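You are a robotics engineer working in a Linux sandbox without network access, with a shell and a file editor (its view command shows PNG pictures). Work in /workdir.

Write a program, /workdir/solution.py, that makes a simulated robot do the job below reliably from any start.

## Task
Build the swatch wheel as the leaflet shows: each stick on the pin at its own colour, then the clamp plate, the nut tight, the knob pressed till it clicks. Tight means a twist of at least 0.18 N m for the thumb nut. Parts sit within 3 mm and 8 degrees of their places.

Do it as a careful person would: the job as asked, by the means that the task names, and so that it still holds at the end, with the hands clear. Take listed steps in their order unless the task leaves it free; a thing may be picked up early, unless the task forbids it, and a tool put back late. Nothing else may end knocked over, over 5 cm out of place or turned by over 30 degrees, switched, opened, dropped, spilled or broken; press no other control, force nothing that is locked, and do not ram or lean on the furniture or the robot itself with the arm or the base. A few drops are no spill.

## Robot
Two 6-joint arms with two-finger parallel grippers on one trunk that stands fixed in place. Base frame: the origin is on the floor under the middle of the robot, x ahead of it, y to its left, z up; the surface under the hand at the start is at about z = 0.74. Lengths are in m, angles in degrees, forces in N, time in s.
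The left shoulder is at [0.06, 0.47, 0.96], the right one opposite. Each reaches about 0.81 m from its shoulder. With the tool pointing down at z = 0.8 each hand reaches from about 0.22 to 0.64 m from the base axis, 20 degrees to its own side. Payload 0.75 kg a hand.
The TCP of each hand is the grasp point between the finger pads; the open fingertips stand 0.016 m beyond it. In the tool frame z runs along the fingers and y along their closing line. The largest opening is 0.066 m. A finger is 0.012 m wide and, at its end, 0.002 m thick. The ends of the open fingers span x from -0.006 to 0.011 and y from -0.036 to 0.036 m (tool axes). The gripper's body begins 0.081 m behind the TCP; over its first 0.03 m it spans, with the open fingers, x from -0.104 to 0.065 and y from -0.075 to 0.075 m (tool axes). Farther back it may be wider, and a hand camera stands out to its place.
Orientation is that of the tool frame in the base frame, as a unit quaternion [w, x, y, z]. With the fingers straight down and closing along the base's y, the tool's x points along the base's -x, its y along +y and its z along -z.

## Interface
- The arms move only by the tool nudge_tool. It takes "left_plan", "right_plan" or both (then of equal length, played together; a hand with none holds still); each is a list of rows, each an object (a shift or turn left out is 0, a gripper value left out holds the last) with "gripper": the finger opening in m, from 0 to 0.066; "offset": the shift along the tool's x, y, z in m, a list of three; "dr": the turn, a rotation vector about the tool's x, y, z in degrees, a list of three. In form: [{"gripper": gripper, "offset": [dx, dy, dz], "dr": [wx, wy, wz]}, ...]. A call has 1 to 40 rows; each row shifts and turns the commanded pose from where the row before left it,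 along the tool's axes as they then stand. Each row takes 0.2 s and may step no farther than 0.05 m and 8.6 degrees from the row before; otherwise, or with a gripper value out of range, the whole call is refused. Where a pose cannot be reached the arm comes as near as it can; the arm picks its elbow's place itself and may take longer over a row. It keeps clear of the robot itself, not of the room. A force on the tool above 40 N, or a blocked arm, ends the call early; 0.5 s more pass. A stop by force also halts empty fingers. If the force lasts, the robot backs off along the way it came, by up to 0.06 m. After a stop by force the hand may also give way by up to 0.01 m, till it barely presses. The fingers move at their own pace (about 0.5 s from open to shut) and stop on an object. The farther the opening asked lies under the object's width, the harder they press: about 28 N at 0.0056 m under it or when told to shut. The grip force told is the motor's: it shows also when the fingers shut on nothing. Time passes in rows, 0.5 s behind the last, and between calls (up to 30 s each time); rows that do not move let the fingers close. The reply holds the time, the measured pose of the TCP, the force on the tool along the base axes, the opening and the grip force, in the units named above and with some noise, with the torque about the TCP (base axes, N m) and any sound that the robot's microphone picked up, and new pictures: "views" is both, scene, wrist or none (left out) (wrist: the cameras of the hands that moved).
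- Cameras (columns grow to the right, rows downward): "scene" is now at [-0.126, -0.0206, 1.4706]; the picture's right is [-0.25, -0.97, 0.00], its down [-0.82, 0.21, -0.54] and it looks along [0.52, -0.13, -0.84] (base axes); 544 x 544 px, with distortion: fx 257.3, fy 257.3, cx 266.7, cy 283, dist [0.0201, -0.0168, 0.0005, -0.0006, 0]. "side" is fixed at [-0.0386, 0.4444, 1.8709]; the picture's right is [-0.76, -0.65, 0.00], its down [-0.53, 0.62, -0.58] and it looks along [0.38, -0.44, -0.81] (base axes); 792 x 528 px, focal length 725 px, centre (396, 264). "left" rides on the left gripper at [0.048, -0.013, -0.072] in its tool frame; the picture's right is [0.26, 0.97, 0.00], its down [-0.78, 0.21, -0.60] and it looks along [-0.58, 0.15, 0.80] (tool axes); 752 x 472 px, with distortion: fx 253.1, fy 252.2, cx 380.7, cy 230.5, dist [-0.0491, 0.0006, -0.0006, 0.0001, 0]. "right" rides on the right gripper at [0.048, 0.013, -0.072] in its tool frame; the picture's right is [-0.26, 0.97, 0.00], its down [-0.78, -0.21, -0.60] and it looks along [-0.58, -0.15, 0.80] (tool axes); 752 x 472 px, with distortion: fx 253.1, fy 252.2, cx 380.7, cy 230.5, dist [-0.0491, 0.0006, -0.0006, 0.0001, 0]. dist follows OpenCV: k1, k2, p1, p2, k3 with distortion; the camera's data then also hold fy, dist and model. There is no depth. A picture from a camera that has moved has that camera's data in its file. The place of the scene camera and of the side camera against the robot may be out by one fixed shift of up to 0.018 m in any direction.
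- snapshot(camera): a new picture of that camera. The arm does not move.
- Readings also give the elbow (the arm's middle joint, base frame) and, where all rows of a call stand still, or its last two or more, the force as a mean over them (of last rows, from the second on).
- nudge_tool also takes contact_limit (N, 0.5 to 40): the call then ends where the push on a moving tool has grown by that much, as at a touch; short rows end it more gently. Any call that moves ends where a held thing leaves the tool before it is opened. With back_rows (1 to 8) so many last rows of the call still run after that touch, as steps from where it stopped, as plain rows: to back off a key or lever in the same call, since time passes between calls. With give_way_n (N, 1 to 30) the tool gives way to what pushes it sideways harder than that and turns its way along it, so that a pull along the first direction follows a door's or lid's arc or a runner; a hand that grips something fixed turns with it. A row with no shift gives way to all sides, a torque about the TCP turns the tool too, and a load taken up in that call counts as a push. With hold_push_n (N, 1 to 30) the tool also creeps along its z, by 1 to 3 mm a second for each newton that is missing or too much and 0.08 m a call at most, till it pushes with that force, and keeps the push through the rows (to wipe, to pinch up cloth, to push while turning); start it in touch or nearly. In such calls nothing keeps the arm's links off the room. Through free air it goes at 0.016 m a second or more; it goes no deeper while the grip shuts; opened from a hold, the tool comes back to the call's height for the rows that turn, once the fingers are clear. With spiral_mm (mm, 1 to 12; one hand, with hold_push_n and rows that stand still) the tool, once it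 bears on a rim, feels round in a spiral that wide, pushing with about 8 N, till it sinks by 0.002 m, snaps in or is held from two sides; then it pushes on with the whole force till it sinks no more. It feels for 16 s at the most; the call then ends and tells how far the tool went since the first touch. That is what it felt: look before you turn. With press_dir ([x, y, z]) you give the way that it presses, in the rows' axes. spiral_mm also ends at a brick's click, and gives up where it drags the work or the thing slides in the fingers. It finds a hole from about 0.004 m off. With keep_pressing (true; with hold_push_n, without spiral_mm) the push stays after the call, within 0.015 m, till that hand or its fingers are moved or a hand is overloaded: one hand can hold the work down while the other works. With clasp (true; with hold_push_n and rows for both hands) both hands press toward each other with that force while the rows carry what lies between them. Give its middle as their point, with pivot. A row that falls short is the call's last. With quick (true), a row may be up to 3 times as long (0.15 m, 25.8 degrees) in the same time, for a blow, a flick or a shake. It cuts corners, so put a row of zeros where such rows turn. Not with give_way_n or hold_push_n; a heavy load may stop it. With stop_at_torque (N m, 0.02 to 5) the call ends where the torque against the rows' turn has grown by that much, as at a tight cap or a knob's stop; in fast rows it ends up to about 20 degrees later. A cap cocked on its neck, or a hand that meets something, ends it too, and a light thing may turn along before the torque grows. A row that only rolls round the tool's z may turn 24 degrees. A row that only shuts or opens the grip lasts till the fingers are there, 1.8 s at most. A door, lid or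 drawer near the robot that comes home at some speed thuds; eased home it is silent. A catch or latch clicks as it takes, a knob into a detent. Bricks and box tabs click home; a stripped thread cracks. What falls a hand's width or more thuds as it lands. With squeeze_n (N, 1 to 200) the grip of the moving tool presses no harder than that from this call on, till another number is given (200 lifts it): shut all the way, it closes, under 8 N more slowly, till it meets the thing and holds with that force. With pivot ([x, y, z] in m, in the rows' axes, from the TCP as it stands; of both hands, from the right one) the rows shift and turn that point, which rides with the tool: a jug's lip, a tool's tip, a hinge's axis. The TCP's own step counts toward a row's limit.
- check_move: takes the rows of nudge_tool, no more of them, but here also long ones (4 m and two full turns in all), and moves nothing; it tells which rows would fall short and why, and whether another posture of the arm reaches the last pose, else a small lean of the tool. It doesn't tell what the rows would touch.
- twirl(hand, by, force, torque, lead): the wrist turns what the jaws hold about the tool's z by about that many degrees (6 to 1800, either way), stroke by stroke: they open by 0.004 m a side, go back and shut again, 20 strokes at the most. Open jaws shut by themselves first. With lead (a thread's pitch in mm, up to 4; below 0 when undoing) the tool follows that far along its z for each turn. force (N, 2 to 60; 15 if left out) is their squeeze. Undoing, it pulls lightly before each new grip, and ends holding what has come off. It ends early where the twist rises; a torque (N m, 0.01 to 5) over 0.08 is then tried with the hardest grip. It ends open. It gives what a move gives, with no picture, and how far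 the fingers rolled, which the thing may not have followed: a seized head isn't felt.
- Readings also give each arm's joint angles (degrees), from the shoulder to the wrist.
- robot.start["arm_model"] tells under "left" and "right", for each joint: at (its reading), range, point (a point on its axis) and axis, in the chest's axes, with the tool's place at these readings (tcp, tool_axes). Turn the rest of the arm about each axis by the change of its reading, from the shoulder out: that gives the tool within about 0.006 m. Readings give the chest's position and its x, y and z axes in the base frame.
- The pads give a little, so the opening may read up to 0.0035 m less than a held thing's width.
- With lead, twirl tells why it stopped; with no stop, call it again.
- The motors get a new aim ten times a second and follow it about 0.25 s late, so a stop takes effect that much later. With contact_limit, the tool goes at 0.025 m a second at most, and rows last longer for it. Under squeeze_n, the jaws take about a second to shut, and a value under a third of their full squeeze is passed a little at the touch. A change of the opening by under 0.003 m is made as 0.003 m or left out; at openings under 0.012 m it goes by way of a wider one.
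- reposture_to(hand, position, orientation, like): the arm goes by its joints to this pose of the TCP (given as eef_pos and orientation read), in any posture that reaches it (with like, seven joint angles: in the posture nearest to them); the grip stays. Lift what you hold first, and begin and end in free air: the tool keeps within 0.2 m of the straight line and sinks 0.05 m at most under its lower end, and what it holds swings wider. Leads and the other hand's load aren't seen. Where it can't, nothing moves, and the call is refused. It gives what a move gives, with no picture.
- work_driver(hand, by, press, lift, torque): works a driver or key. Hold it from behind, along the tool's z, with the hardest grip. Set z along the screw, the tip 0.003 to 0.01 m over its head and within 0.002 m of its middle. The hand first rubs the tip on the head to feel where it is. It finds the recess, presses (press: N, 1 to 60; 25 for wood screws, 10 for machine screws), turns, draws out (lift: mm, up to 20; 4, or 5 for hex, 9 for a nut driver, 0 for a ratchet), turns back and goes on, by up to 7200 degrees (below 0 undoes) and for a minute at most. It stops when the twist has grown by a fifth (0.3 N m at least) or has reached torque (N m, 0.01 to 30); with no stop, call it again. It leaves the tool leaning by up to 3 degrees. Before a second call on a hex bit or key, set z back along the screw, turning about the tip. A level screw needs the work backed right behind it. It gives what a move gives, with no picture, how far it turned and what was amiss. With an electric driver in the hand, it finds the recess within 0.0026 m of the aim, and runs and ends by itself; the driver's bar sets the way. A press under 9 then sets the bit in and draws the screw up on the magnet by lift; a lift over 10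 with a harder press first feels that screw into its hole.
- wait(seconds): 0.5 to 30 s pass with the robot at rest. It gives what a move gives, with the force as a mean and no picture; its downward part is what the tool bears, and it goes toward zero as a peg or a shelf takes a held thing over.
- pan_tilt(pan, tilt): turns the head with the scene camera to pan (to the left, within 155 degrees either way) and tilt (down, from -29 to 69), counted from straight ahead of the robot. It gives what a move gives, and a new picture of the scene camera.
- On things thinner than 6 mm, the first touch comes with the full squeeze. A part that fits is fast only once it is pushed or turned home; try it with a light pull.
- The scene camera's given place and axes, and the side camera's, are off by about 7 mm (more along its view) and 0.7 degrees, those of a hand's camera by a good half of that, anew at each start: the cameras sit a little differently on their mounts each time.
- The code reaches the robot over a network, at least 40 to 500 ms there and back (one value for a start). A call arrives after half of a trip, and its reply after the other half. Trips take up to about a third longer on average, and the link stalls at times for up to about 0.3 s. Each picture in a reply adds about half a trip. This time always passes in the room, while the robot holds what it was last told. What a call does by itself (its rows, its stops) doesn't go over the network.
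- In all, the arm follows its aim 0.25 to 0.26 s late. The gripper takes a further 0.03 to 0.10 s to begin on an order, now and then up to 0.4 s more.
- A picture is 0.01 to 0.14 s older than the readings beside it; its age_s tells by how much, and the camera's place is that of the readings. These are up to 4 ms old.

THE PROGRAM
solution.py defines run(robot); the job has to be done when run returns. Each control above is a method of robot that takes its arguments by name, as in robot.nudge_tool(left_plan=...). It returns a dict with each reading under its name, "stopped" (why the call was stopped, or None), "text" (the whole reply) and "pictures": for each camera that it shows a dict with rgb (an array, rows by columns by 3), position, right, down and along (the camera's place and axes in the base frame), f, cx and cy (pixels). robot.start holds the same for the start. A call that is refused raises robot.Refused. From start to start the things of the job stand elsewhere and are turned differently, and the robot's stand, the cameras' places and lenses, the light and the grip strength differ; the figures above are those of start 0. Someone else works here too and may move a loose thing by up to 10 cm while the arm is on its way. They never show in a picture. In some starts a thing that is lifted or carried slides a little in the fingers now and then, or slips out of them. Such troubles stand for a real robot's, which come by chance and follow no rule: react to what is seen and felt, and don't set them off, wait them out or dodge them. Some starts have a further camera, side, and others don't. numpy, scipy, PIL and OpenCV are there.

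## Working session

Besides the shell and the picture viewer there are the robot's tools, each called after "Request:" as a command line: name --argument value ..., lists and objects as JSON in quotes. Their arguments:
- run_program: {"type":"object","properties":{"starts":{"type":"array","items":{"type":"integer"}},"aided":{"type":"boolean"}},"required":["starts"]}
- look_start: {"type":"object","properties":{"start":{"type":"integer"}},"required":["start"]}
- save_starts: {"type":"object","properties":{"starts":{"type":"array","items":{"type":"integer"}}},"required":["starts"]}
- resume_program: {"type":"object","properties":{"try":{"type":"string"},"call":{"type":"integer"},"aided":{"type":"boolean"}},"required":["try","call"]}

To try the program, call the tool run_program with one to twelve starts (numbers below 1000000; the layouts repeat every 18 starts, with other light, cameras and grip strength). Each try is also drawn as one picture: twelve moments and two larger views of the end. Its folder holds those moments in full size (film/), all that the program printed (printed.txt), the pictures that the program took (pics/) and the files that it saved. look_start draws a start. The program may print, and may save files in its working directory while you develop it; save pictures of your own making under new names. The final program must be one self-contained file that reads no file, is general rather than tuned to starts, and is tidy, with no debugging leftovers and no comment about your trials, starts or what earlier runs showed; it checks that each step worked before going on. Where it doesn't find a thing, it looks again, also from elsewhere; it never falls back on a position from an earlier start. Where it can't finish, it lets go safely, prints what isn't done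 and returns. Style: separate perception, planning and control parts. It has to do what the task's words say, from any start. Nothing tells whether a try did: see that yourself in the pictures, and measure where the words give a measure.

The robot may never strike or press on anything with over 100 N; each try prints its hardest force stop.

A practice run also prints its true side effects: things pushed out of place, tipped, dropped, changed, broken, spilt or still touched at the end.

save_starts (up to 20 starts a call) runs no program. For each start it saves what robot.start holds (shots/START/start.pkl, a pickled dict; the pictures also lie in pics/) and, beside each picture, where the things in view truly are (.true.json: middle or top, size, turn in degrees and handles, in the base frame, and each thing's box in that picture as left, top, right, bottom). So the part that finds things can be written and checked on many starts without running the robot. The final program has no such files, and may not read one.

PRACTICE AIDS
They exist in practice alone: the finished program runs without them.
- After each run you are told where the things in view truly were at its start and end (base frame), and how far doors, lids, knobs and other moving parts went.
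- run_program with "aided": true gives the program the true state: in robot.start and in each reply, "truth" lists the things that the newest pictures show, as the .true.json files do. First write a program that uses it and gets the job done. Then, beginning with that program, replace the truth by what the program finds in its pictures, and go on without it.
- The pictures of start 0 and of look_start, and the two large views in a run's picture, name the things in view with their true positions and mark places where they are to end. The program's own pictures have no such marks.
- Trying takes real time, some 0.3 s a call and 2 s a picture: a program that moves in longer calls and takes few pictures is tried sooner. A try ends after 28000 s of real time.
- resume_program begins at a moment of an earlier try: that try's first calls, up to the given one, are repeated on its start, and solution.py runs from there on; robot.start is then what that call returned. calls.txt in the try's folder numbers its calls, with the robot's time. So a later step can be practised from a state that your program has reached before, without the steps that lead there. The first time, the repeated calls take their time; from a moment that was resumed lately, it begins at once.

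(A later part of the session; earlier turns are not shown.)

```bash
cd /workdir && ls -la . src dev runs 2>/dev/null | head -100 && wc -l src/*.py
```

```text
.:
total 104
drwxr-xr-x  9 agent agent  4096 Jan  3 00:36 .
drwxr-xr-x 22 root  root   4096 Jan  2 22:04 ..
drwxr-xr-x  2 agent agent  4096 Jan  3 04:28 dev
drwxr-xr-x  2 agent agent  4096 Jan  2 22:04 pics
drwxr-xr-x 12 agent agent  4096 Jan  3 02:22 runs
drwxr-xr-x 20 agent agent  4096 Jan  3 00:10 shots
-rw-r--r--  1 agent agent 69310 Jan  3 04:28 solution.py
drwxr-xr-x  2 agent agent  4096 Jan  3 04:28 src
drwxr-xr-x  3 agent agent  4096 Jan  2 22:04 start0
drwxr-xr-x  2 agent agent  4096 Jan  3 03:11 v

dev:
total 172
drwxr-xr-x 2 agent agent 4096 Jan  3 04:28 .
drwxr-xr-x 9 agent agent 4096 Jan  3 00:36 ..
-rw-r--r-- 1 agent agent 2614 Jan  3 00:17 base.py
-rw-r--r-- 1 agent agent 2739 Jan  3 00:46 draft_arm.py
-rw-r--r-- 1 agent agent 1484 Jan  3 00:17 e1.py
-rw-r--r-- 1 agent agent 1794 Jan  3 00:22 e2.py
-rw-r--r-- 1 agent agent 1572 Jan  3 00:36 e3.py
-rw-r--r-- 1 agent agent 1619 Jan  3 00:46 e4.py
-rw-r--r-- 1 agent agent 5855 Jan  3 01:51 e5.py
-rw-r--r-- 1 agent agent 4827 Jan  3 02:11 e6.py
-rw-r--r-- 1 agent agent 2937 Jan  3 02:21 e7.py
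-rw-r--r-- 1 agent agent   41 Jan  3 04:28 e8.py
-rw-r--r-- 1 agent agent 3646 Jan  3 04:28 hook.py
-rw-r--r-- 1 agent agent 1098 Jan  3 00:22 kin.py
-rw-r--r-- 1 agent agent 2021 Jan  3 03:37 lib.py
-rwxr-xr-x 1 agent agent  218 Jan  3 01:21 mk.sh
-rw-r--r-- 1 agent agent  826 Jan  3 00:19 mont.py
-rw-r--r-- 1 agent agent  548 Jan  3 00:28 t1.py
-rw-r--r-- 1 agent agent 4638 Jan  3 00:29 t2.py
-rw-r--r-- 1 agent agent 1296 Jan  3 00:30 t3.py
-rw-r--r-- 1 agent agent 3475 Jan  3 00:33 t4.py
-rw-r--r-- 1 agent agent  681 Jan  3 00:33 t5.py
-rw-r--r-- 1 agent agent  713 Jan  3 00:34 t6.py
-rw-r--r-- 1 agent agent  856 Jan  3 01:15 u1.py
-rw-r--r-- 1 agent agent 1066 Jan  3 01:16 u2.py
-rw-r--r-- 1 agent agent 2662 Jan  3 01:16 u3.py
-rw-r--r-- 1 agent agent  409 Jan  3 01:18 u4.py
-rw-r--r-- 1 agent agent  502 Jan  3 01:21 u5.py
-rw-r--r-- 1 agent agent 1072 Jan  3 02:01 u6.py
-rw-r--r-- 1 agent agent  293 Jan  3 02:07 v1.py
-rw-r--r-- 1 agent agent  482 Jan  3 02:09 v2.py
-rw-r--r-- 1 agent agent  945 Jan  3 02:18 v3.py
-rw-r--r-- 1 agent agent 2357 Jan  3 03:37 v4.py
-rw-r--r-- 1 agent agent  954 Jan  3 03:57 v5.py
-rw-r--r-- 1 agent agent  594 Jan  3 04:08 v6.py
-rw-r--r-- 1 agent agent 1718 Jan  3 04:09 v7.py
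-rw-r--r-- 1 agent agent 1640 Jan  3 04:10 v8.py
-rw-r--r-- 1 agent agent  847 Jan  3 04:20 v9.py
-rw-r--r-- 1 agent agent 1711 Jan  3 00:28 vis.py
-rw-r--r-- 1 agent agent 1150 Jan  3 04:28 w1.py

runs:
total 48
drwxr-xr-x 12 agent agent 4096 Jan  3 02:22 .
drwxr-xr-x  9 agent agent 4096 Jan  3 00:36 ..
drwxr-xr-x  4 agent agent 4096 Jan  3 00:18 002_start0
drwxr-xr-x  4 agent agent 4096 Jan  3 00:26 003_start0
drwxr-xr-x  4 agent agent 4096 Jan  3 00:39 004_start4
drwxr-xr-x  4 agent agent 4096 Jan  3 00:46 005_start4
drwxr-xr-x  4 agent agent 4096 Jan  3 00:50 006_start4
drwxr-xr-x  4 agent agent 4096 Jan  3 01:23 007_start4
drwxr-xr-x  4 agent agent 4096 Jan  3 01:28 008_start4
drwxr-xr-x  4 agent agent 4096 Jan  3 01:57 009_start4
drwxr-xr-x  4 agent agent 4096 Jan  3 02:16 010_start4
drwxr-xr-x  4 agent agent 4096 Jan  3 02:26 011_start4

src:
total 96
drwxr-xr-x 2 agent agent  4096 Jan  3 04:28 .
drwxr-xr-x 9 agent agent  4096 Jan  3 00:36 ..
-rw-r--r-- 1 agent agent  2361 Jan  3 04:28 a_geometry.py
-rw-r--r-- 1 agent agent  2168 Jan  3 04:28 b_parts.py
-rw-r--r-- 1 agent agent 10341 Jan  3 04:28 c1_view.py
-rw-r--r-- 1 agent agent  4852 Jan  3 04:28 c2_wheel.py
-rw-r--r-- 1 agent agent  4511 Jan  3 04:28 c3_stick.py
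-rw-r--r-- 1 agent agent  6257 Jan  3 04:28 c4_round.py
-rw-r--r-- 1 agent agent  8804 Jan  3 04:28 d_kinematics.py
-rw-r--r-- 1 agent agent 10352 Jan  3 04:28 e_arm.py
-rw-r--r-- 1 agent agent 11258 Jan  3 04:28 f_bench.py
-rw-r--r-- 1 agent agent  4719 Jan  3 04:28 g_job.py
   99 src/a_geometry.py
   43 src/b_parts.py
  212 src/c1_view.py
   99 src/c2_wheel.py
   85 src/c3_stick.py
  139 src/c4_round.py
  197 src/d_kinematics.py
  235 src/e_arm.py
  241 src/f_bench.py
  115 src/g_job.py
 1465 total
```

```bash
cd /workdir && cat src/a_geometry.py src/b_parts.py src/c1_view.py
```

```text
import copy
from contextlib import suppress
from typing import NamedTuple

import cv2
import numpy as np
from scipy.spatial.transform import Rotation

MM = 0.001
UP = np.array([0.0, 0.0, 1.0])


# ======================================================================================
# Geometry: poses are 4 x 4 matrices, lengths in metres, angles in degrees
# ======================================================================================

def pose(rotation=np.eye(3), position=(0, 0, 0)):
    t = np.eye(4)
    t[:3, :3], t[:3, 3] = rotation, position
    return t


def shift(x=0.0, y=0.0, z=0.0):
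    return pose(position=(x, y, z))


def rot(vector):
    return Rotation.from_rotvec(vector, degrees=True).as_matrix()


def turn(x=0.0, y=0.0, z=0.0):
    return pose(rot([x, y, z]))


def rotvec(rotation):
    return Rotation.from_matrix(rotation[:3, :3]).as_rotvec(degrees=True)


def inverse(t):
    return pose(t[:3, :3].T, -t[:3, :3].T @ t[:3, 3])


def apply(t, points):
    return np.asarray(points, float) @ t[:3, :3].T + t[:3, 3]


def norm(v):
    return np.linalg.norm(v, axis=-1)


def unit(v):
    return v / np.maximum(norm(v), 1e-12)[..., None]


def wrap(angle):
    return (angle + 180.0) % 360.0 - 180.0


def heading(v):
    return float(np.degrees(np.arctan2(v[1], v[0])))


def polar(radius, angle, z=0.0):
    radius, angle, z = np.broadcast_arrays(radius, np.radians(angle), z)
    return np.stack([radius * np.cos(angle), radius * np.sin(angle), z], -1).astype(float)


def flat(position, yaw=0.0):
    """The pose of a level thing."""
    return pose(rot([0, 0, yaw]), position)


def righting(normal):
    """The smallest rotation that brings a direction upright."""
    axis = np.cross(normal, UP)
    return rot(unit(axis) * np.degrees(np.arctan2(norm(axis), normal[2])))


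def tilt_of(t):
    return float(np.degrees(np.arccos(np.clip(t[2, 2], -1, 1))))


def difference(a, b):
    """Shift and rotation vector, in the base axes, that lead from pose b to pose a."""
    return a[:3, 3] - b[:3, 3], rotvec(a[:3, :3] @ b[:3, :3].T)


def displaced(t, move, rotation=(0, 0, 0)):
    return pose(rot(rotation) @ t[:3, :3], t[:3, 3] + move)


def raised(t, height):
    return displaced(t, UP * height)


def quaternion_pose(position, q):
    return pose(Rotation.from_quat([q[1], q[2], q[3], q[0]]).as_matrix(), position)




# ======================================================================================
# The parts and the hand, each in its own frame
# ======================================================================================

TABLE = 0.74
BOARD = TABLE + 6 * MM
RAILS = TABLE + 16 * MM

# The wheel's origin is the middle of the hub's top; x points at the red sector, and the
# other colours follow clockwise. The leaflet puts the sticks on in this order, five a step.
COLOURS = {
    "red": (190, 20, 30), "orange": (235, 110, 25), "yellow": (235, 205, 40), "green": (40, 150, 60),
    "teal": (20, 150, 145), "blue": (25, 65, 185), "purple": (95, 30, 135), "pink": (235, 105, 165),
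    "brown": (95, 50, 35), "black": (30, 30, 30),
}
HUB_HEIGHT = TABLE + 43 * MM
HUB_RADIUS, RIM_INNER, RIM_OUTER = 38.8 * MM, 70.1 * MM, 79 * MM
SECTOR_FLOOR, SECTOR_INNER, SECTOR_OUTER, SECTOR_HALF = -8.1 * MM, 41.4 * MM, 68 * MM, 15.0
PIN_CIRCLE, PIN_HEIGHT = 32 * MM, 7.5 * MM
POST_RADIUS, POST_HEIGHT = 3 * MM, 46 * MM

# A stick's origin is the middle of its hole on the underside; x points at the nail.
STICK_WIDTH, STICK_THICKNESS, STICK_HOLE = 11.3 * MM, 3 * MM, 2.75 * MM
STICK_END, NAIL_START, NAIL_TIP, NAIL_WIDTH = -8.5 * MM, 49.9 * MM, 82.5 * MM, 18 * MM

# The round parts have their origins in the middle of their undersides.
PLATE_RADIUS, PLATE_THICKNESS, BOSS_RADIUS, PLATE_HEIGHT = 40 * MM, 7.5 * MM, 11 * MM, 19.5 * MM
NUT_RADIUS, NUT_HEIGHT, BORE = 14 * MM, 12 * MM, 3 * MM
KNOB_RADIUS, KNOB_GIRDLE, KNOB_TOP_RADIUS, KNOB_HEIGHT, KNOB_STEM = 12.4 * MM, 17.5 * MM, 6 * MM, 24 * MM, 8 * MM

# A finger, from the inner face of the one on the tool's +y side: the tip's corners on the camera's
# side and on the far side, and the directions of the two edges that rise from them.
TIP_NEAR, TIP_FAR = np.array([8.8, 0, 16]) * MM, np.array([-0.9, 0, 16]) * MM
TIP_THICKNESS = np.array([0, 2.39, 0]) * MM
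EDGE_NEAR, EDGE_FAR = np.array([5.81, 13.49, -30]) * MM, np.array([-11.1, 3.12, -30]) * MM
WIDE_OPEN = 0.066


def seat(colour):
    """Where the stick of a colour belongs on the wheel."""
    return turn(z=-36.0 * list(COLOURS).index(colour)) @ shift(PIN_CIRCLE)


# ======================================================================================
# Perception: pictures, and the fitting of known outlines to them
# ======================================================================================

def camera_pose(picture):
    axes = np.array([picture["right"], picture["down"], picture["along"]]).T
    return pose(Rotation.from_matrix(axes).as_matrix(), picture["position"])


def hue_and_light(rgb):
    """A colour space in which shade counts for little."""
    root = np.sqrt(np.maximum(rgb, 0) / 255 + 0.02, dtype=np.float32)
    light = root.mean(-1, keepdims=True)
    return np.concatenate([2 * (root - light), 0.5 * light], -1)


class View:
    """A picture, the place it was taken from, and the outlines of what is known to block the sight."""

    def __init__(self, picture, place, gain=1.0):
        self.rgb = (picture["rgb"] * gain).astype(np.float32)
        self.white, self.hues = self.rgb.min(2), hue_and_light(self.rgb)
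        self.place, self.eye = place, place[:3, 3]
        self.focal = np.array([picture["f"], picture.get("fy", picture["f"])])
        self.centre = np.array([picture["cx"], picture["cy"]])
        self.distortion = picture.get("dist", (0, 0, 0, 0, 0))
        self.screens = []

    def _slopes(self, points):
        local = (points - self.eye) @ self.place[:3, :3]
        return np.clip(local[..., :2] / np.maximum(local[..., 2:], 1e-3), -30, 30)

    def _pixels(self, slopes):
        x, y = slopes[..., 0], slopes[..., 1]
        k1, k2, p1, p2, k3 = self.distortion
        r = np.minimum(x * x + y * y, 6.0)
        scale = 1 + r * (k1 + r * (k2 + r * k3))
        bent = [x * scale + 2 * p1 * x * y + p2 * (r + 2 * x * x), y * scale + 2 * p2 * x * y + p1 * (r + 2 * y * y)]
        return np.stack(bent, -1) * self.focal + self.centre

    def project(self, points):
        return self._pixels(self._slopes(points))

    def placed(self, place):
        view = copy.copy(self)
        view.place, view.eye = place, place[:3, 3]
        return view

    def behind(self, *solids):
        """The same view, less what these convex solids (sets of points) hide."""
        view = copy.copy(self)
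        view.screens = list(self.screens)
        for solid in solids:
            corners = cv2.convexHull(self._slopes(solid).astype(np.float32))[:, 0].astype(float)
            normals = unit(np.roll(corners, -1, 0) - corners) @ [[0, -1], [1, 0]]
            view.screens.append((normals, (normals * corners).sum(1)))
        return view

    def sees(self, points, margin=2.0):
        slopes = self._slopes(points)
        pixels = self._pixels(slopes)
        seen = ((pixels > margin) & (pixels < np.array(self.white.shape[::-1]) - 1 - margin)).all(-1)
        for normals, offsets in self.screens:
            seen &= (slopes @ normals.T - offsets).max(-1) > margin / self.focal[0]
        return seen

    @staticmethod
    def sample(image, pixels):
        grid = pixels.reshape(-1, pixels.shape[-2], 2).astype(np.float32)
        values = cv2.remap(image, grid[..., 0], grid[..., 1], cv2.INTER_LINEAR, borderMode=cv2.BORDER_REPLICATE)
        return values.reshape(pixels.shape[:-1] + image.shape[2:])

    def colours(self, points):
        return self.sample(self.rgb, self.project(points))

    def plan(self, centre, span, step):
        """The level plane through a point as seen from above: its points, their colours, and which are seen."""
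        offsets = np.arange(-span, span + step / 2, step)
        points = centre + np.stack(np.broadcast_arrays(offsets[:, None], offsets, 0.0), -1)
        return points, self.colours(points), self.sees(points)

    def find_edges(self, channel, edges, reach, contrast):
        """Looks across each edge for the channel's steepest rise, or steepest change if it has several layers."""
        points, tangents, rises = edges
        pixels = self.project(points)
        along = unit(self.project(points + 1e-4 * tangents) - pixels)
        across = along @ [[0, 1], [-1, 0]]
        across *= np.where((across * (self.project(points + 1e-4 * rises) - pixels)).sum(1) < 0, -1, 1)[:, None]
        steps = np.arange(-reach - 1, reach + 1.01, 0.25)
        lines = pixels[:, None] + steps[:, None] * across[:, None]
        profiles = np.mean([self.sample(channel, lines + k * along[:, None]) for k in (-1, 0, 1)], 0)
        slopes, steps = profiles[:, 8:] - profiles[:, :-8], steps[4:-4]
        slopes = cv2.blur(norm(slopes) if slopes.ndim == 3 else slopes, (3, 1))
        peaks = (slopes[:, 1:-1] >= slopes[:, :-2]) & (slopes[:, 1:-1] > slopes[:, 2:])
        best = 1 + (slopes[:, 1:-1] * peaks * np.exp(-0.5 * (steps[1:-1] / reach) ** 2)).argmax(1)
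        rows = np.arange(len(points))
        before, top, after = (slopes[rows, best + k] for k in (-1, 0, 1))
        offsets = steps[best] + 0.25 * np.clip(0.5 * (before - after) / (before - 2 * top + after - 1e-9), -1, 1)
        return pixels + offsets[:, None] * across, across, peaks[rows, best - 1] & (top > contrast)


def level_edges(points, rises):
    """Edges that run level: their points, their directions, and the directions in which the channel rises."""
    rises = np.broadcast_to(rises, points.shape)
    return np.stack([points, np.cross(rises, UP), rises])


def straight_edge(start, end, rise, count):
    points = np.linspace(start, end, count)
    return np.stack(np.broadcast_arrays(points, unit(points[-1] - points[0]), np.array(rise, float)))


def round_edge(radius, z, outward, angles=np.arange(0, 360, 10)):
    return level_edges(polar(radius, angles, z), polar(outward, angles))


def joined(edges):
    return np.concatenate(edges, axis=1)


class Fit(NamedTuple):
    pose: np.ndarray
    support: float          # the share of the visible outline that was found
    count: int              # how many points of it were found
    doubt: np.ndarray       # standard deviations of the shift and the turn


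def fit_outline(view, channel, contrast, outline, guess, doubt, reaches=(8, 5, 3, 2, 2), prior=None):
    """Moves a thing till its outline lies on the picture's edges.

    outline gives the edges seen from a point in the thing's frame; doubt is how far the
    thing may be from the prior pose, as shifts and turns about its own axes.
    """
    prior, t = guess if prior is None else prior, guess
    nudges = [pose(rot(np.degrees(d[3:])), d[:3]) for d in 1e-5 * np.eye(6)]
    scale = np.r_[doubt[:3], np.radians(doubt[3:])]
    for reach in reaches:
        edges = outline(apply(inverse(t), view.eye))
        edges = edges[:, view.sees(apply(t, edges[0]), reach + 1)]
        if edges.shape[1] < 6:
            return Fit(t, 0.0, 0, np.array(doubt))
        placed = apply(t, edges[0]), edges[1] @ t[:3, :3].T, edges[2] @ t[:3, :3].T
        pixels, across, found = view.find_edges(channel, placed, reach, contrast)

        def misses(at):
            return ((view.project(apply(at, edges[0])) - pixels) * across).sum(1)

        for _ in range(4):
            miss = misses(t)
            jacobian = np.stack([(misses(t @ nudge) - miss) / 1e-5 for nudge in nudges], 1) * scale
            weights = found / (1 + (4 * miss / reach) ** 2) ** 1.5 / (0.35 * reach) ** 2
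            away = inverse(prior) @ t
            away = np.r_[away[:3, 3], np.radians(rotvec(away))] / scale
            normal = jacobian.T @ (jacobian * weights[:, None]) + np.eye(6)
            step = -np.linalg.solve(normal, jacobian.T @ (weights * miss) + away) * scale
            t = t @ pose(rot(np.degrees(step[3:])), step[:3])
    close = found & (np.abs(misses(t)) < 0.9)
    return Fit(t, float(close.mean()), int(close.sum()), np.sqrt(np.diag(np.linalg.inv(normal))) * doubt)


def peaks_of(score, count, radius):
    """Row and column of the highest separate peaks."""
    size = 2 * radius + 1
    rows, columns = np.nonzero((score == cv2.dilate(score, np.ones((size, size)))) & (score > 0))
    order = np.argsort(-score[rows, columns])[:count]
    return list(zip(rows[order], columns[order]))


# ---- The hand's own fingers ----------------------------------------------------------

def finger_solids(gap):
    """The fingers and their bulky roots as convex solids in the tool frame."""
    near = TIP_NEAR + TIP_THICKNESS
    blade = np.array([TIP_NEAR, near, TIP_FAR, near + 2 * EDGE_NEAR, TIP_FAR + 2.4 * EDGE_FAR,
                      TIP_NEAR + 2.1 * EDGE_NEAR * [1, 0, 1], TIP_FAR + 2.4 * EDGE_FAR * [1, 0, 1]])
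    root = np.array([(x, y, z) for x in (-60, 19) for y in (16, 70) for z in (-30, -58)]) * MM
    return [(solid + [0, gap / 2, 0]) * [1, side, 1] for side in (-1, 1) for solid in (blade, root)]


def finger_outline(gap):
    near, edges = TIP_NEAR + TIP_THICKNESS, []
    for start, end, outward, count in ((TIP_NEAR, TIP_FAR, (0, -0.3, 1), 6),
                                       (TIP_FAR, TIP_FAR + EDGE_FAR, (-1, -0.3, 0.5), 12),
                                       (near, near + EDGE_NEAR, (1, 0.3, 0.5), 12)):
        edge = straight_edge(start + 0.1 * (end - start), start + 0.85 * (end - start), outward, count)
        edge[0, :, 1] += gap / 2
        edges += [edge, edge * [1, -1, 1]]
    return joined(edges)


def true_mount(picture, mount, gap):
    """Where the camera really sits in the tool frame, from the look of the fingers; None if they are unclear."""
    view = View(picture, mount)
    light, edges = view.rgb.max(2), finger_outline(gap)
    grid = np.arange(-12, 12.1, 1.5) * MM
    shifts = np.stack(np.meshgrid(grid, grid, grid), -1).reshape(-1, 1, 3)
    inside, outside = (view.sample(np.log(light + 30), view.project(edges[0] + side * MM * edges[2] + shifts))
                       for side in (-1, 1))
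    guess = shift(*shifts[np.minimum(outside - inside, 0.6).mean(1).argmax(), 0])
    fit = fit_outline(view, light, 12, lambda eye: edges, guess, [0.01] * 3 + [0.7] * 3, (5, 4, 3, 2, 2))
    return inverse(fit.pose) @ mount if fit.support > 0.75 else None


def white_balance(picture, place):
    """Gains that make the bare table a standard grey."""
    view = View(picture, place)
    _, colours, seen = view.plan(np.array([0.36, place[1, 3] / 2, TABLE]), 0.12, 0.004)
    colours = colours[seen]
    light = colours.mean(1)
    return np.array([128, 132, 134]) / np.median(colours[light > 0.6 * np.percentile(light, 80)], 0)
```

```bash
cd /workdir && cat src/c2_wheel.py src/c3_stick.py
```

```text
# ---- The wheel -----------------------------------------------------------------------

def wheel_outline(eye):
    """The borders of the coloured sectors, and the hub and rim where they cut across them."""
    floor, tops = [], []
    for middle in np.arange(0, 360, 36):
        arc = middle + np.linspace(-12.5, 12.5, 8)
        for side in (-1, 1):
            angle = middle + side * SECTOR_HALF
            floor.append(level_edges(polar(np.linspace(44, 66, 10) * MM, angle, SECTOR_FLOOR),
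                                     polar(side, angle + 90)))
        floor += [round_edge(SECTOR_INNER, SECTOR_FLOOR, -1, arc), round_edge(SECTOR_OUTER, SECTOR_FLOOR, 1, arc)]
        tops += [round_edge(HUB_RADIUS, 0, -1, arc), round_edge(RIM_INNER, 0, 1, arc)]
    floor, tops = joined(floor), joined(tops)

    def sighted(points, z):
        return (points + (eye - points) * ((z - points[:, 2]) / (eye[2] - points[:, 2]))[:, None])[:, :2]

    over, under = norm(sighted(floor[0], 0)), sighted(tops[0], SECTOR_FLOOR)
    off_middle = np.abs((np.degrees(np.arctan2(under[:, 1], under[:, 0])) + 18) % 36 - 18)
    on_colour = (norm(under) > SECTOR_INNER + MM) & (norm(under) < SECTOR_OUTER - MM) & (off_middle < SECTOR_HALF - 1.5)
    return joined([floor[:, (over > HUB_RADIUS + MM) & (over < RIM_INNER - MM)], tops[:, on_colour]])


def wheel_guesses(view, near, span, yaws, count=3):
    """The likeliest poses of the wheel about a place, from its ring of colours."""
    step = 3 * MM
    cells = int(SECTOR_OUTER / step)
    points, colours, seen = view.plan(near + UP * SECTOR_FLOOR, span + cells * step, step)
    picture = hue_and_light(colours)
    picture = (picture - np.float32([0, 0, 0, 0.3])) * seen[..., None]
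    palette = hue_and_light(np.array(list(COLOURS.values())))
    palette -= palette.mean(0)
    x, y = np.mgrid[-cells:cells + 1, -cells:cells + 1] * step
    ring = (np.abs(np.hypot(x, y) - 54 * MM) < 12 * MM)[..., None]
    scores = []
    for yaw in yaws:
        sector = np.round((yaw - np.degrees(np.arctan2(y, x))) / 36).astype(int) % 10
        scores.append(cv2.matchTemplate(picture, palette[sector] * ring, cv2.TM_CCORR))
    scores = np.array(scores)
    return [flat(points[row + cells, column + cells] - UP * SECTOR_FLOOR, yaws[scores[:, row, column].argmax()])
            for row, column in peaks_of(scores.max(0), count, 3)]


def stick_solid(t):
    """A stick's shaft and nail as convex solids."""
    def box(x0, x1, width, height):
        return apply(t, [(x, y, z) for x in (x0, x1) for y in (-width / 2, width / 2) for z in (0, height)])
    return [box(STICK_END, NAIL_START, STICK_WIDTH, STICK_THICKNESS), box(NAIL_START, NAIL_TIP, NAIL_WIDTH, 6 * MM)]


def drum_solid(t, radius, bottom, top):
    return apply(t, np.vstack([polar(radius, np.arange(0, 360, 20), z) for z in (bottom, top)]))


def wheel_load(t, fitted):
    """What hides parts of the wheel, given the names of the things on it."""
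    solids = [stick_solid(t @ seat(name))[0] for name in fitted if name in COLOURS]
    if Plate.name in fitted:
        solids += Plate.solids(t @ shift(z=STICK_THICKNESS)) + [drum_solid(t, NUT_RADIUS, PLATE_HEIGHT, POST_HEIGHT)]
    return solids


def fit_wheel(view, guess, fitted):
    t, doubt = guess, [0.01, 0.01, 0.015, 5, 5, 8]
    for reaches in ((8, 6, 4), (3, 2, 2)):
        fit = fit_outline(view.behind(*wheel_load(t, fitted)), view.white, 25, wheel_outline, t, doubt, reaches, guess)
        t = fit.pose
    return fit


def find_wheel(view, expected, fitted=(), span=0.02, swing=12):
    """The wheel within span and swing of a pose, or None."""
    yaws = heading(expected[:3, 0]) + np.arange(-swing, swing + 1, 4)
    best = None
    for lift in (0, -8 * MM, 8 * MM):
        for guess in wheel_guesses(view, expected[:3, 3] + UP * lift, span, yaws):
            fit = fit_wheel(view, guess, fitted)
            plausible = abs(fit.pose[2, 3] - HUB_HEIGHT) < 0.03 and tilt_of(fit.pose) < 12
            if plausible and fit.count >= 40 and fit.support > (best.support if best else 0.6):
                best = fit
            if best and best.support > 0.8:
                return best
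    return best


def sectors_match(view, t, fitted):
    """Whether the colours lie as the pose has them; the outline alone also fits a sector further on."""
    clear, palette = view.behind(*wheel_load(t, fitted)), hue_and_light(np.array(list(COLOURS.values())))
    patch = polar(np.linspace(50, 64, 5)[:, None] * MM, np.linspace(-12, 12, 9), SECTOR_FLOOR).reshape(-1, 3)
    misses = np.zeros(10)
    for index in range(10):
        points = apply(t @ turn(z=-36 * index), patch)
        seen = clear.sees(points)
        if seen.sum() >= 5:
            misses += np.roll(norm(palette - np.median(hue_and_light(view.colours(points))[seen], 0)), -index)
    return misses.argmin() == 0


# ---- The sticks ----------------------------------------------------------------------

def stick_outline(eye):
    """The white shaft's sides and end, the nail's root, and the hole's rim where its wall does not show."""
    top, half = STICK_THICKNESS, STICK_WIDTH / 2
    end = top / 2 if eye[0] < STICK_END else top
    edges = [straight_edge((STICK_END, -4 * MM, end), (STICK_END, 4 * MM, end), (1, 0, 0), 6),
             straight_edge((NAIL_START, -2 * MM, top), (NAIL_START, 2 * MM, top), (-1, 0, 0), 4),
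             round_edge(STICK_HOLE, top, 1, heading(eye) + np.linspace(-95, 95, 12))]
    for side in (-1, 1):
        z = top / 2 if side * eye[1] > half else top
        edges.append(straight_edge((STICK_END + MM, side * half, z), (NAIL_START - 2 * MM, side * half, z),
                                   (0, -side, 0), 24))
    return joined(edges)


def nail_colour(view, t):
    """The name of the nail's colour, judged against the white of the shaft; None if it is hidden."""
    def median(x0, x1):
        points = apply(t, [(x, y, 4 * MM) for x in np.linspace(x0, x1, 8) for y in (-2.5 * MM, 0, 2.5 * MM)])
        seen = view.sees(points)
        return np.median(view.colours(points)[seen], 0) if seen.sum() >= 6 else None

    nail, shaft = median(NAIL_START + 5 * MM, NAIL_TIP - 9 * MM), median(20 * MM, NAIL_START - 4 * MM)
    if nail is None or shaft is None:
        return None
    misses = norm(hue_and_light(np.array(list(COLOURS.values()))) - hue_and_light(nail / shaft * 215))
    return list(COLOURS)[misses.argmin()] if misses.min() < 0.3 else None


def stick_guesses(view, colour, near, span, count=6):
    """The likeliest poses about a place: a patch of the colour with a white strip leading away from it."""
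    points, colours, seen = view.plan(near + UP * STICK_THICKNESS, span + 0.07, 1.5 * MM)
    likeness = np.exp(-(norm(hue_and_light(colours) - hue_and_light(np.array(COLOURS[colour]))) / 0.3) ** 2) * seen
    nail_middle, yaws, guesses = 65 * MM, np.arange(0, 360, 3), []
    strip = polar(np.linspace(20, 66, 12) * MM, yaws[:, None] + 180)
    for row, column in peaks_of(cv2.GaussianBlur(likeness, (0, 0), 3.0), 30, 4):
        for slide in polar(np.array([0, 3, 3, 3, 3]) * MM, np.array([0, 0, 90, 180, 270])):
            middle = points[row, column] + slide
            lines = [middle + strip + polar(aside * MM, yaws[:, None] + 90) for aside in (-9, -3, 3, 9)]
            left, left_in, right_in, right = (view.sample(view.white, view.project(line)) for line in lines)
            ridge = np.minimum(left_in, right_in) / (np.maximum(left, right) + 20)
            score = (np.clip(ridge - 0.9, 0, 0.4) * view.sees(lines[1])).mean(1)
            yaw = yaws[score.argmax()]
            place = middle - polar(nail_middle, yaw) - UP * STICK_THICKNESS
            if norm(place - near) < span + 0.01:
                guesses.append((score.max() * likeness[row, column] ** 0.3, flat(place, yaw)))
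    return [guess for score, guess in sorted(guesses, key=lambda pair: -pair[0])[:count] if score > 0.03]


class Stick:
    width, opening = STICK_WIDTH, 0.026
    solids = staticmethod(stick_solid)

    def __init__(self, colour):
        self.name = colour

    def find(self, view, near, span):
        """The stick with its hole within span of a place, or None."""
        best = None
        for guess in stick_guesses(view, self.name, near, span):
            fit = fit_outline(view, view.white, 12, stick_outline, guess, [0.008, 0.005, 0.008, 1.5, 1.5, 6],
                              (8, 6, 4, 3, 2))
            good = fit.count >= 25 and fit.support > (best.support if best else 0.6)
            if good and nail_colour(view, fit.pose) == self.name:
                best = fit
                if best.support > 0.85:
                    break
        return best

    @staticmethod
    def refit(view, guess):
        """The stick near a pose that is fairly well known, against whatever background."""
        return fit_outline(view, view.hues * np.float32([1, 1, 1, 3]), 0.02, stick_outline, guess,
                           [0.004, 0.0015, 0.0015, 1, 2, 1], (6, 4, 3, 2, 2))


def stick_is_seated(view, wheel, stick):
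    place = wheel @ seat(stick.name)
    fit = stick.refit(view, place)
    move, rotation = difference(fit.pose, place)
    near = norm(move[:2]) < 2 * MM and abs(move[2]) < 2.5 * MM and norm(rotation) < 4.5
    return near and fit.count >= 25 and fit.support > 0.55 and nail_colour(view, fit.pose) in (stick.name, None)
```

```bash
cd /workdir && cat src/c4_round.py src/d_kinematics.py
```

```text
# ---- The plate, the nut and the knob -------------------------------------------------

def ring_mean(image, inner, outer):
    """The mean over a ring about each cell; the radii are counted in cells."""
    radius = np.hypot(*np.mgrid[-int(outer):int(outer) + 1, -int(outer):int(outer) + 1])
    kernel = ((radius >= inner) & (radius <= outer)).astype(np.float32)
    return cv2.filter2D(image, -1, kernel / kernel.sum(), borderType=cv2.BORDER_REPLICATE)


def bore_score(colours, radius):
    """How much each cell of a millimetre plan looks like a dark hole in an even disc, and that disc's colour."""
    light = np.log(colours.max(2) + 10)
    face = ring_mean(light, 5.5, radius - 2)
    spread = np.sqrt(np.maximum(ring_mean(light ** 2, 5.5, radius - 2) - face ** 2, 0))
    return np.minimum(face - ring_mean(light, 0, 2), 1.0) - 3 * spread, ring_mean(colours, 5.5, radius - 2)


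def warmth(colours):
    return (colours[..., 0] - colours[..., 2]) / (colours[..., 0] + colours[..., 2] + 20)


class RoundPart:
    """What the three have in common. Each is sought in the level plane at its height sighted, and
    tried at each of its yaws; the fingertips may go down to its height grip_floor."""

    opening = 0.05

    @staticmethod
    def channel(view):
        return view.hues

    def find(self, view, near, span):
        """The part, standing upright within span of a place, or None."""
        points, colours, seen = view.plan(near + UP * self.sighted, span + 0.025, MM)
        score = self.score(colours) * seen * (norm((points - near)[..., :2]) < span)
        best = None
        for row, column in peaks_of((score * (score > 0.15)).astype(np.float32), 4, 8):
            fit = self.refit(view, flat(points[row, column] - UP * self.sighted), 5 * MM, 1.5)
            level = abs(fit.pose[2, 3] - near[2]) < 0.02
            if level and fit.count >= 20 and fit.support > (best.support if best else 0.62):
                best = fit
        return best

    def refit(self, view, guess, slack=2 * MM, tilt=2.0):
        channel, doubt = self.channel(view), [slack] * 3 + [tilt, tilt, 10]
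        fits = [fit_outline(view, channel, self.contrast, self.outline, guess @ turn(z=yaw), doubt, (6, 4, 3, 2, 2))
                for yaw in self.yaws]
        return max(fits, key=lambda fit: fit.count)


class Plate(RoundPart):
    name, height, sighted, yaws = "clamp plate", PLATE_HEIGHT, PLATE_HEIGHT, (0,)
    contrast, width, grip_floor = 0.025, 2 * BOSS_RADIUS, PLATE_THICKNESS

    @staticmethod
    def solids(t):
        return [drum_solid(t, PLATE_RADIUS, PLATE_THICKNESS / 2, PLATE_THICKNESS),
                drum_solid(t, BOSS_RADIUS, 0, PLATE_HEIGHT)]

    @staticmethod
    def score(colours):
        score, face = bore_score(colours, BOSS_RADIUS / MM)
        return score * np.clip(warmth(face) / 0.25, 0, 1)

    @staticmethod
    def outline(eye):
        return joined([round_edge(PLATE_RADIUS, PLATE_THICKNESS, 1, np.arange(0, 360, 6)),
                       round_edge(BOSS_RADIUS, PLATE_HEIGHT, 1, np.arange(0, 360, 15)),
                       round_edge(BORE, PLATE_HEIGHT, 1, np.arange(0, 360, 15))])


class Nut(RoundPart):
    name, height, sighted, yaws = "thumb nut", NUT_HEIGHT, NUT_HEIGHT, (0, 10, 20)
    contrast, width, grip_floor = 0.015, 2 * NUT_RADIUS, 0.0

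    @staticmethod
    def solids(t):
        return [drum_solid(t, NUT_RADIUS + MM, 0, NUT_HEIGHT)]

    @staticmethod
    def score(colours):
        score, face = bore_score(colours, NUT_RADIUS / MM)
        return score * np.clip((0.35 - warmth(face)) / 0.1, 0, 1)

    @staticmethod
    def outline(eye):
        flats = [level_edges(polar(NUT_RADIUS, angle) + polar(np.array([-2.2, 0, 2.2]) * MM, angle + 90, NUT_HEIGHT),
                             polar(1, angle)) for angle in range(0, 360, 30)]
        return joined(flats + [round_edge(BORE, NUT_HEIGHT, 1, np.arange(0, 360, 20))])


class Knob(RoundPart):
    name, height, sighted, yaws = "gem knob", KNOB_HEIGHT, KNOB_GIRDLE, (0, 15, 30)
    contrast, width, grip_floor = 15, 2 * KNOB_RADIUS, 6 * MM

    @staticmethod
    def solids(t):
        return [drum_solid(t, KNOB_RADIUS, 0, KNOB_HEIGHT)]

    @staticmethod
    def channel(view):
        return view.rgb[..., 0] - 1.25 * view.rgb[..., 1]

    @staticmethod
    def score(colours):
        red, green, blue = np.moveaxis(colours, -1, 0)
        magenta = ((red > 1.9 * green + 10) & (blue > 1.25 * green) & (red > 1.25 * blue)).astype(np.float32)
        return ring_mean(magenta, 0, 10) - 2 * ring_mean(magenta, 16, 20)

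    @staticmethod
    def outline(eye):
        """The silhouette of the gem, but not where the stem shows under it."""
        def on_girdle(points):
            return points + (eye - points) * ((KNOB_GIRDLE - points[:, 2]) / (eye[2] - points[:, 2]))[:, None]

        angles = np.arange(0, 360, 45)
        corners = np.vstack([polar(KNOB_RADIUS, angles, KNOB_GIRDLE), polar(KNOB_TOP_RADIUS, angles, KNOB_HEIGHT)])
        flattened = on_girdle(corners)
        order = cv2.convexHull(flattened[:, :2].astype(np.float32), returnPoints=False)[:, 0]
        edges = joined([straight_edge(0.8 * corners[a] + 0.2 * corners[b], 0.2 * corners[a] + 0.8 * corners[b],
                                      np.cross(UP, unit(flattened[b] - flattened[a])), 5)
                        for a, b in zip(order, np.roll(order, -1))])
        return edges[:, norm(on_girdle(edges[0]) - on_girdle(np.zeros((1, 3)))) > 0.8 * KNOB_STEM]


def held_pose(view, part, tool, hold):
    """A part's pose in the tool frame, sought near its last one as it may slide or tip between the pads; or None."""
    pads, best = shift(4 * MM, 0, 9 * MM), None
    for sink, slide, pitch in [(0, 0, 0)] + [(sink, slide, pitch) for pitch in (0, 8, -8, 18, -18, 30, -30)
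                                             for slide in (0, 4, -4) for sink in (0, 4)][1:]:
        slipped = shift(slide * MM, 0, sink * MM) @ pads @ turn(y=pitch) @ inverse(pads)
        fit = part.refit(view, tool @ slipped @ hold)
        if fit.count >= 14 and fit.support > (best.support + 0.08 if best else 0.6):
            best = fit
        if best and best.support > 0.75:
            break
    return inverse(tool) @ best.pose if best else None


# ======================================================================================
# Planning: what an arm can reach, and how
# ======================================================================================

class Kinematics:
    """Waist, shoulder, elbow, forearm roll, wrist pitch and wrist roll of one arm."""

    JOINTS = [0, 1, 3, 4, 5, 6]

    def __init__(self, start, side):
        model = start["arm_model"][side]
        chest = pose(np.array(start["chest axes"]).T, start["chest position"])
        self.home = np.array(model["at"])[self.JOINTS]
        self.range = np.array(model["range"])[self.JOINTS]
        self.points = apply(chest, model["point"])[self.JOINTS]
        self.axes = unit(np.array(model["axis"])[self.JOINTS] @ chest[:3, :3].T)
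        self.tool = chest @ pose(Rotation.from_matrix(np.array(model["tool_axes"]).T).as_matrix(), model["tcp"])
        self.shoulder = self.points[1]

    def _chain(self, q):
        rotations = Rotation.from_rotvec(self.axes * (q - self.home)[:, None], degrees=True).as_matrix()
        t, axes, points = np.eye(4), [], []
        for axis, point, rotation in zip(self.axes, self.points, rotations):
            axes.append(t[:3, :3] @ axis)
            points.append(apply(t, point))
            t = t @ pose(rotation, point - rotation @ point)
        t = t @ self.tool
        return t, np.hstack([np.cross(axes, t[:3, 3] - np.array(points)), axes]).T

    def forward(self, q):
        return self._chain(q)[0]

    def solve(self, target, seed):
        """The joint angles nearest to seed that give the pose, or None."""
        q = np.array(seed, float)
        for _ in range(30):
            t, jacobian = self._chain(q)
            move, rotation = difference(target, t)
            error = np.r_[move, np.radians(rotation)]
            if np.abs(error).max() < 1e-6:
                return q
            step = np.degrees(np.linalg.solve(jacobian.T @ jacobian + 1e-6 * np.eye(6), jacobian.T @ error))
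            q += step * min(1.0, 25.0 / np.abs(step).max())
        return None

    def posture(self, target):
        """The elbow-up posture for a pose, or None."""
        waist = self.bearing(target[:3, 3] - 0.2 * target[:3, 2]) - self.bearing(self.points[5])
        seed = np.array([self.home[0] + waist * np.sign(self.axes[0, 2]), 35.0, 75.0, 0.0, 70.0, 0.0])
        seed[5] = rotvec(inverse(self.forward(seed)) @ target)[2] * np.sign(self.axes[5] @ self.tool[:3, 2])
        q = self.solve(target, seed)
        if q is not None:
            q[5] = wrap(q[5])
        return q

    def bearing(self, point):
        return heading(point - self.shoulder)

    def room(self, target):
        """How far the posture for a pose stays inside the joints' useful ranges; the wrist's roll needs least."""
        q = self.posture(target)
        if q is None:
            return -90.0
        low = np.maximum(self.range[:, 0], [-175, -30, 27, -75, 16, -175])
        high = np.minimum(self.range[:, 1], [175, 70, 135, 75, 126, 175])
        return float((np.minimum(q - low, high - q) * [1, 1, 1, 1, 1, 4]).min())


def fingers_down(position, yaw):
    """A tool pose with its x axis, the camera's side, toward yaw."""
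    return flat(position, yaw) @ turn(x=180)


def leaning(t, toward, lean):
    """The pose tipped about its origin, so that the fingertips swing toward a heading."""
    return displaced(t, 0, polar(lean, toward - 90))


TRAVEL_HEIGHT = TABLE + 0.135
HOVER = 0.04
BENCH = 0.315           # at this x the wheel is clear of the robot and the boards, and both hands reach it upright
PAD = shift(-4 * MM, 0, -16 * MM)       # from the middle of the fingertips' ends to the TCP


def roomiest(arm, candidates, enough=10.0):
    """The first pose that leaves the joints enough room, there and above it; else the roomiest, or None."""
    best, most = None, 0.0
    for t in candidates:
        room = min(arm.room(t), arm.room(raised(t, HOVER)))
        if room >= enough:
            return t
        if room > most:
            best, most = t, room
    return best


def overhead(arm, t):
    """The pose lifted to the travel height, and drawn in as far as that needs."""
    lifted = raised(t, max(TRAVEL_HEIGHT - t[2, 3], 0))
    inward = polar(-1, arm.kin.bearing(t[:3, 3]))
    drawn = [displaced(lifted, inward * distance) for distance in (0, 0.015, 0.03, 0.05)]
    return next((t for t in drawn if arm.room(t) > 0), lifted)


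def parking(arm):
    return fingers_down([0.35, 0.46 * arm.sign, TRAVEL_HEIGHT + 0.02], 180)


def viewpoint(arm, spot, distance, swivel=0.0):
    """A tool pose from which the camera sees a spot clear of the fingers."""
    bearing = arm.kin.bearing(spot)
    sight = arm.mount[:3, 3] + distance * unit(np.array([-0.2, 0.05 * arm.sign, 1.0]))
    poses = (leaning(fingers_down(spot, bearing + 180 + swivel), bearing, lean) @ shift(*-sight)
             for lean in (0, 8, 16, 24, 32, 40, -10, -20))
    return roomiest(arm, (raised(t, max(TRAVEL_HEIGHT - t[2, 3], 0)) for t in poses), 5)


def search_spots(first):
    """Places all over the table's reachable part, the nearest to the first one first."""
    spots = [np.array([x, y, BOARD]) for x in (0.26, 0.38, 0.5, 0.61) for y in np.arange(-0.5, 0.51, 0.2)]
    return [first] + sorted(spots, key=lambda spot: norm(spot - first))


def stick_grip(stick, lean=0.0, twist=0.0):
    """Across the shaft, with the camera over the hole and the fingertips a little under the underside."""
    tips = stick @ shift(23 * MM, 0, (5 * np.sin(np.radians(lean)) - 6.5) * MM)
    return tips @ turn(z=twist) @ turn(y=180 + lean) @ PAD


def round_grip(part, place, toward, lean, swivel=0.0):
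    """From above with the part's axis through the TCP, the fingertips swung toward a heading."""
    middle = place + UP * (part.grip_floor + 7 * MM)
    depth = 16 * MM - (4.5 * MM - 9 * MM * np.sin(np.radians(lean))) / np.cos(np.radians(lean))
    return leaning(fingers_down(middle, toward + 180 + swivel), toward, lean) @ shift(z=-depth)


def grip_for(arm, part, t):
    """How an arm takes a part that lies at a pose, or None if it cannot."""
    if isinstance(part, Stick):
        stick = flat(t[:3, 3], heading(t[:3, 0])) if tilt_of(t) < 6 else t
        return roomiest(arm, (stick_grip(stick, lean, twist)
                              for lean in range(0, 25, 4) for twist in (0, 3, -3, 6, -6, 8, -8)))
    return roomiest(arm, (round_grip(part, t[:3, 3], arm.kin.bearing(t[:3, 3]), lean) for lean in range(0, 40, 3)), 7)


def expected_hold(part, grip, t):
    """A part's pose in the tool frame once the closing fingers have lined it up."""
    hold = inverse(grip) @ t
    if isinstance(part, Stick):
        along = hold[:3, 0]
        hold = pose(rot([0, np.degrees(np.arctan2(-along[2], along[0])), 0]), hold[:3, 3])
    hold[1, 3] = 0.0
    return hold


def post_grip(arm, wheel):
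    middle = wheel[:3, 3] + UP * 0.027
    bearing = arm.kin.bearing(middle)
    return roomiest(arm, (leaning(fingers_down(middle, bearing + 180), bearing, lean) @ shift(-4 * MM)
                          for lean in range(0, 56, 4)), 5)


def drag_route(arm, wheel, goal):
    """Tool poses that draw the gripped wheel out from between the boards and on to the goal, as far as they reach."""
    start = wheel[:3, 3]
    corners = [start, np.array([min(start[0], BENCH + 0.045), start[1], start[2]]), np.r_[goal[:2], start[2]]]
    route = []
    for a, b in zip(corners, corners[1:]):
        for point in np.linspace(a, b, int(norm(b - a) / 0.012) + 2)[1:]:
            t = displaced(arm.pose, point - start)
            if arm.room(t) < 2 and len(route) > 2:
                return route
            route.append(t)
    return route


def seat_room(arm, wheel, colour, hold):
    target = wheel @ seat(colour) @ inverse(hold)
    return min(arm.room(target), arm.room(raised(target, 0.025)))


def bench_place(arm, wheel, room_at):
    """A place for the wheel, other than where it stands, that suits an arm; room_at judges a wheel pose."""
    places = [flat([BENCH, y * arm.sign, wheel[2, 3]], heading(wheel[:3, 0])) for y in (0.055, 0.015, 0.095, -0.025)]
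    places = [place for place in places if norm((place - wheel)[:2, 3]) > 0.03]
    far = norm((places[0] - wheel)[:2, 3]) > 0.07
    return (places[0] if far else max(places, key=lambda place: min(room_at(place), 12)))[:3, 3]


def upright_hold(arm, place, hold):
    """The yaw at which an arm best holds a round part upright at a place, or None."""
    bearing = arm.kin.bearing(place)
    yaws = bearing + 180 - heading(inverse(hold)[:3, 0]) + np.array([0, 25, -25, 50, -50, 80, -80, 110, -110])
    target = roomiest(arm, (flat(place, yaw) @ inverse(hold) for yaw in yaws), 12)
    return None if target is None else heading((target @ hold)[:3, 0])
```

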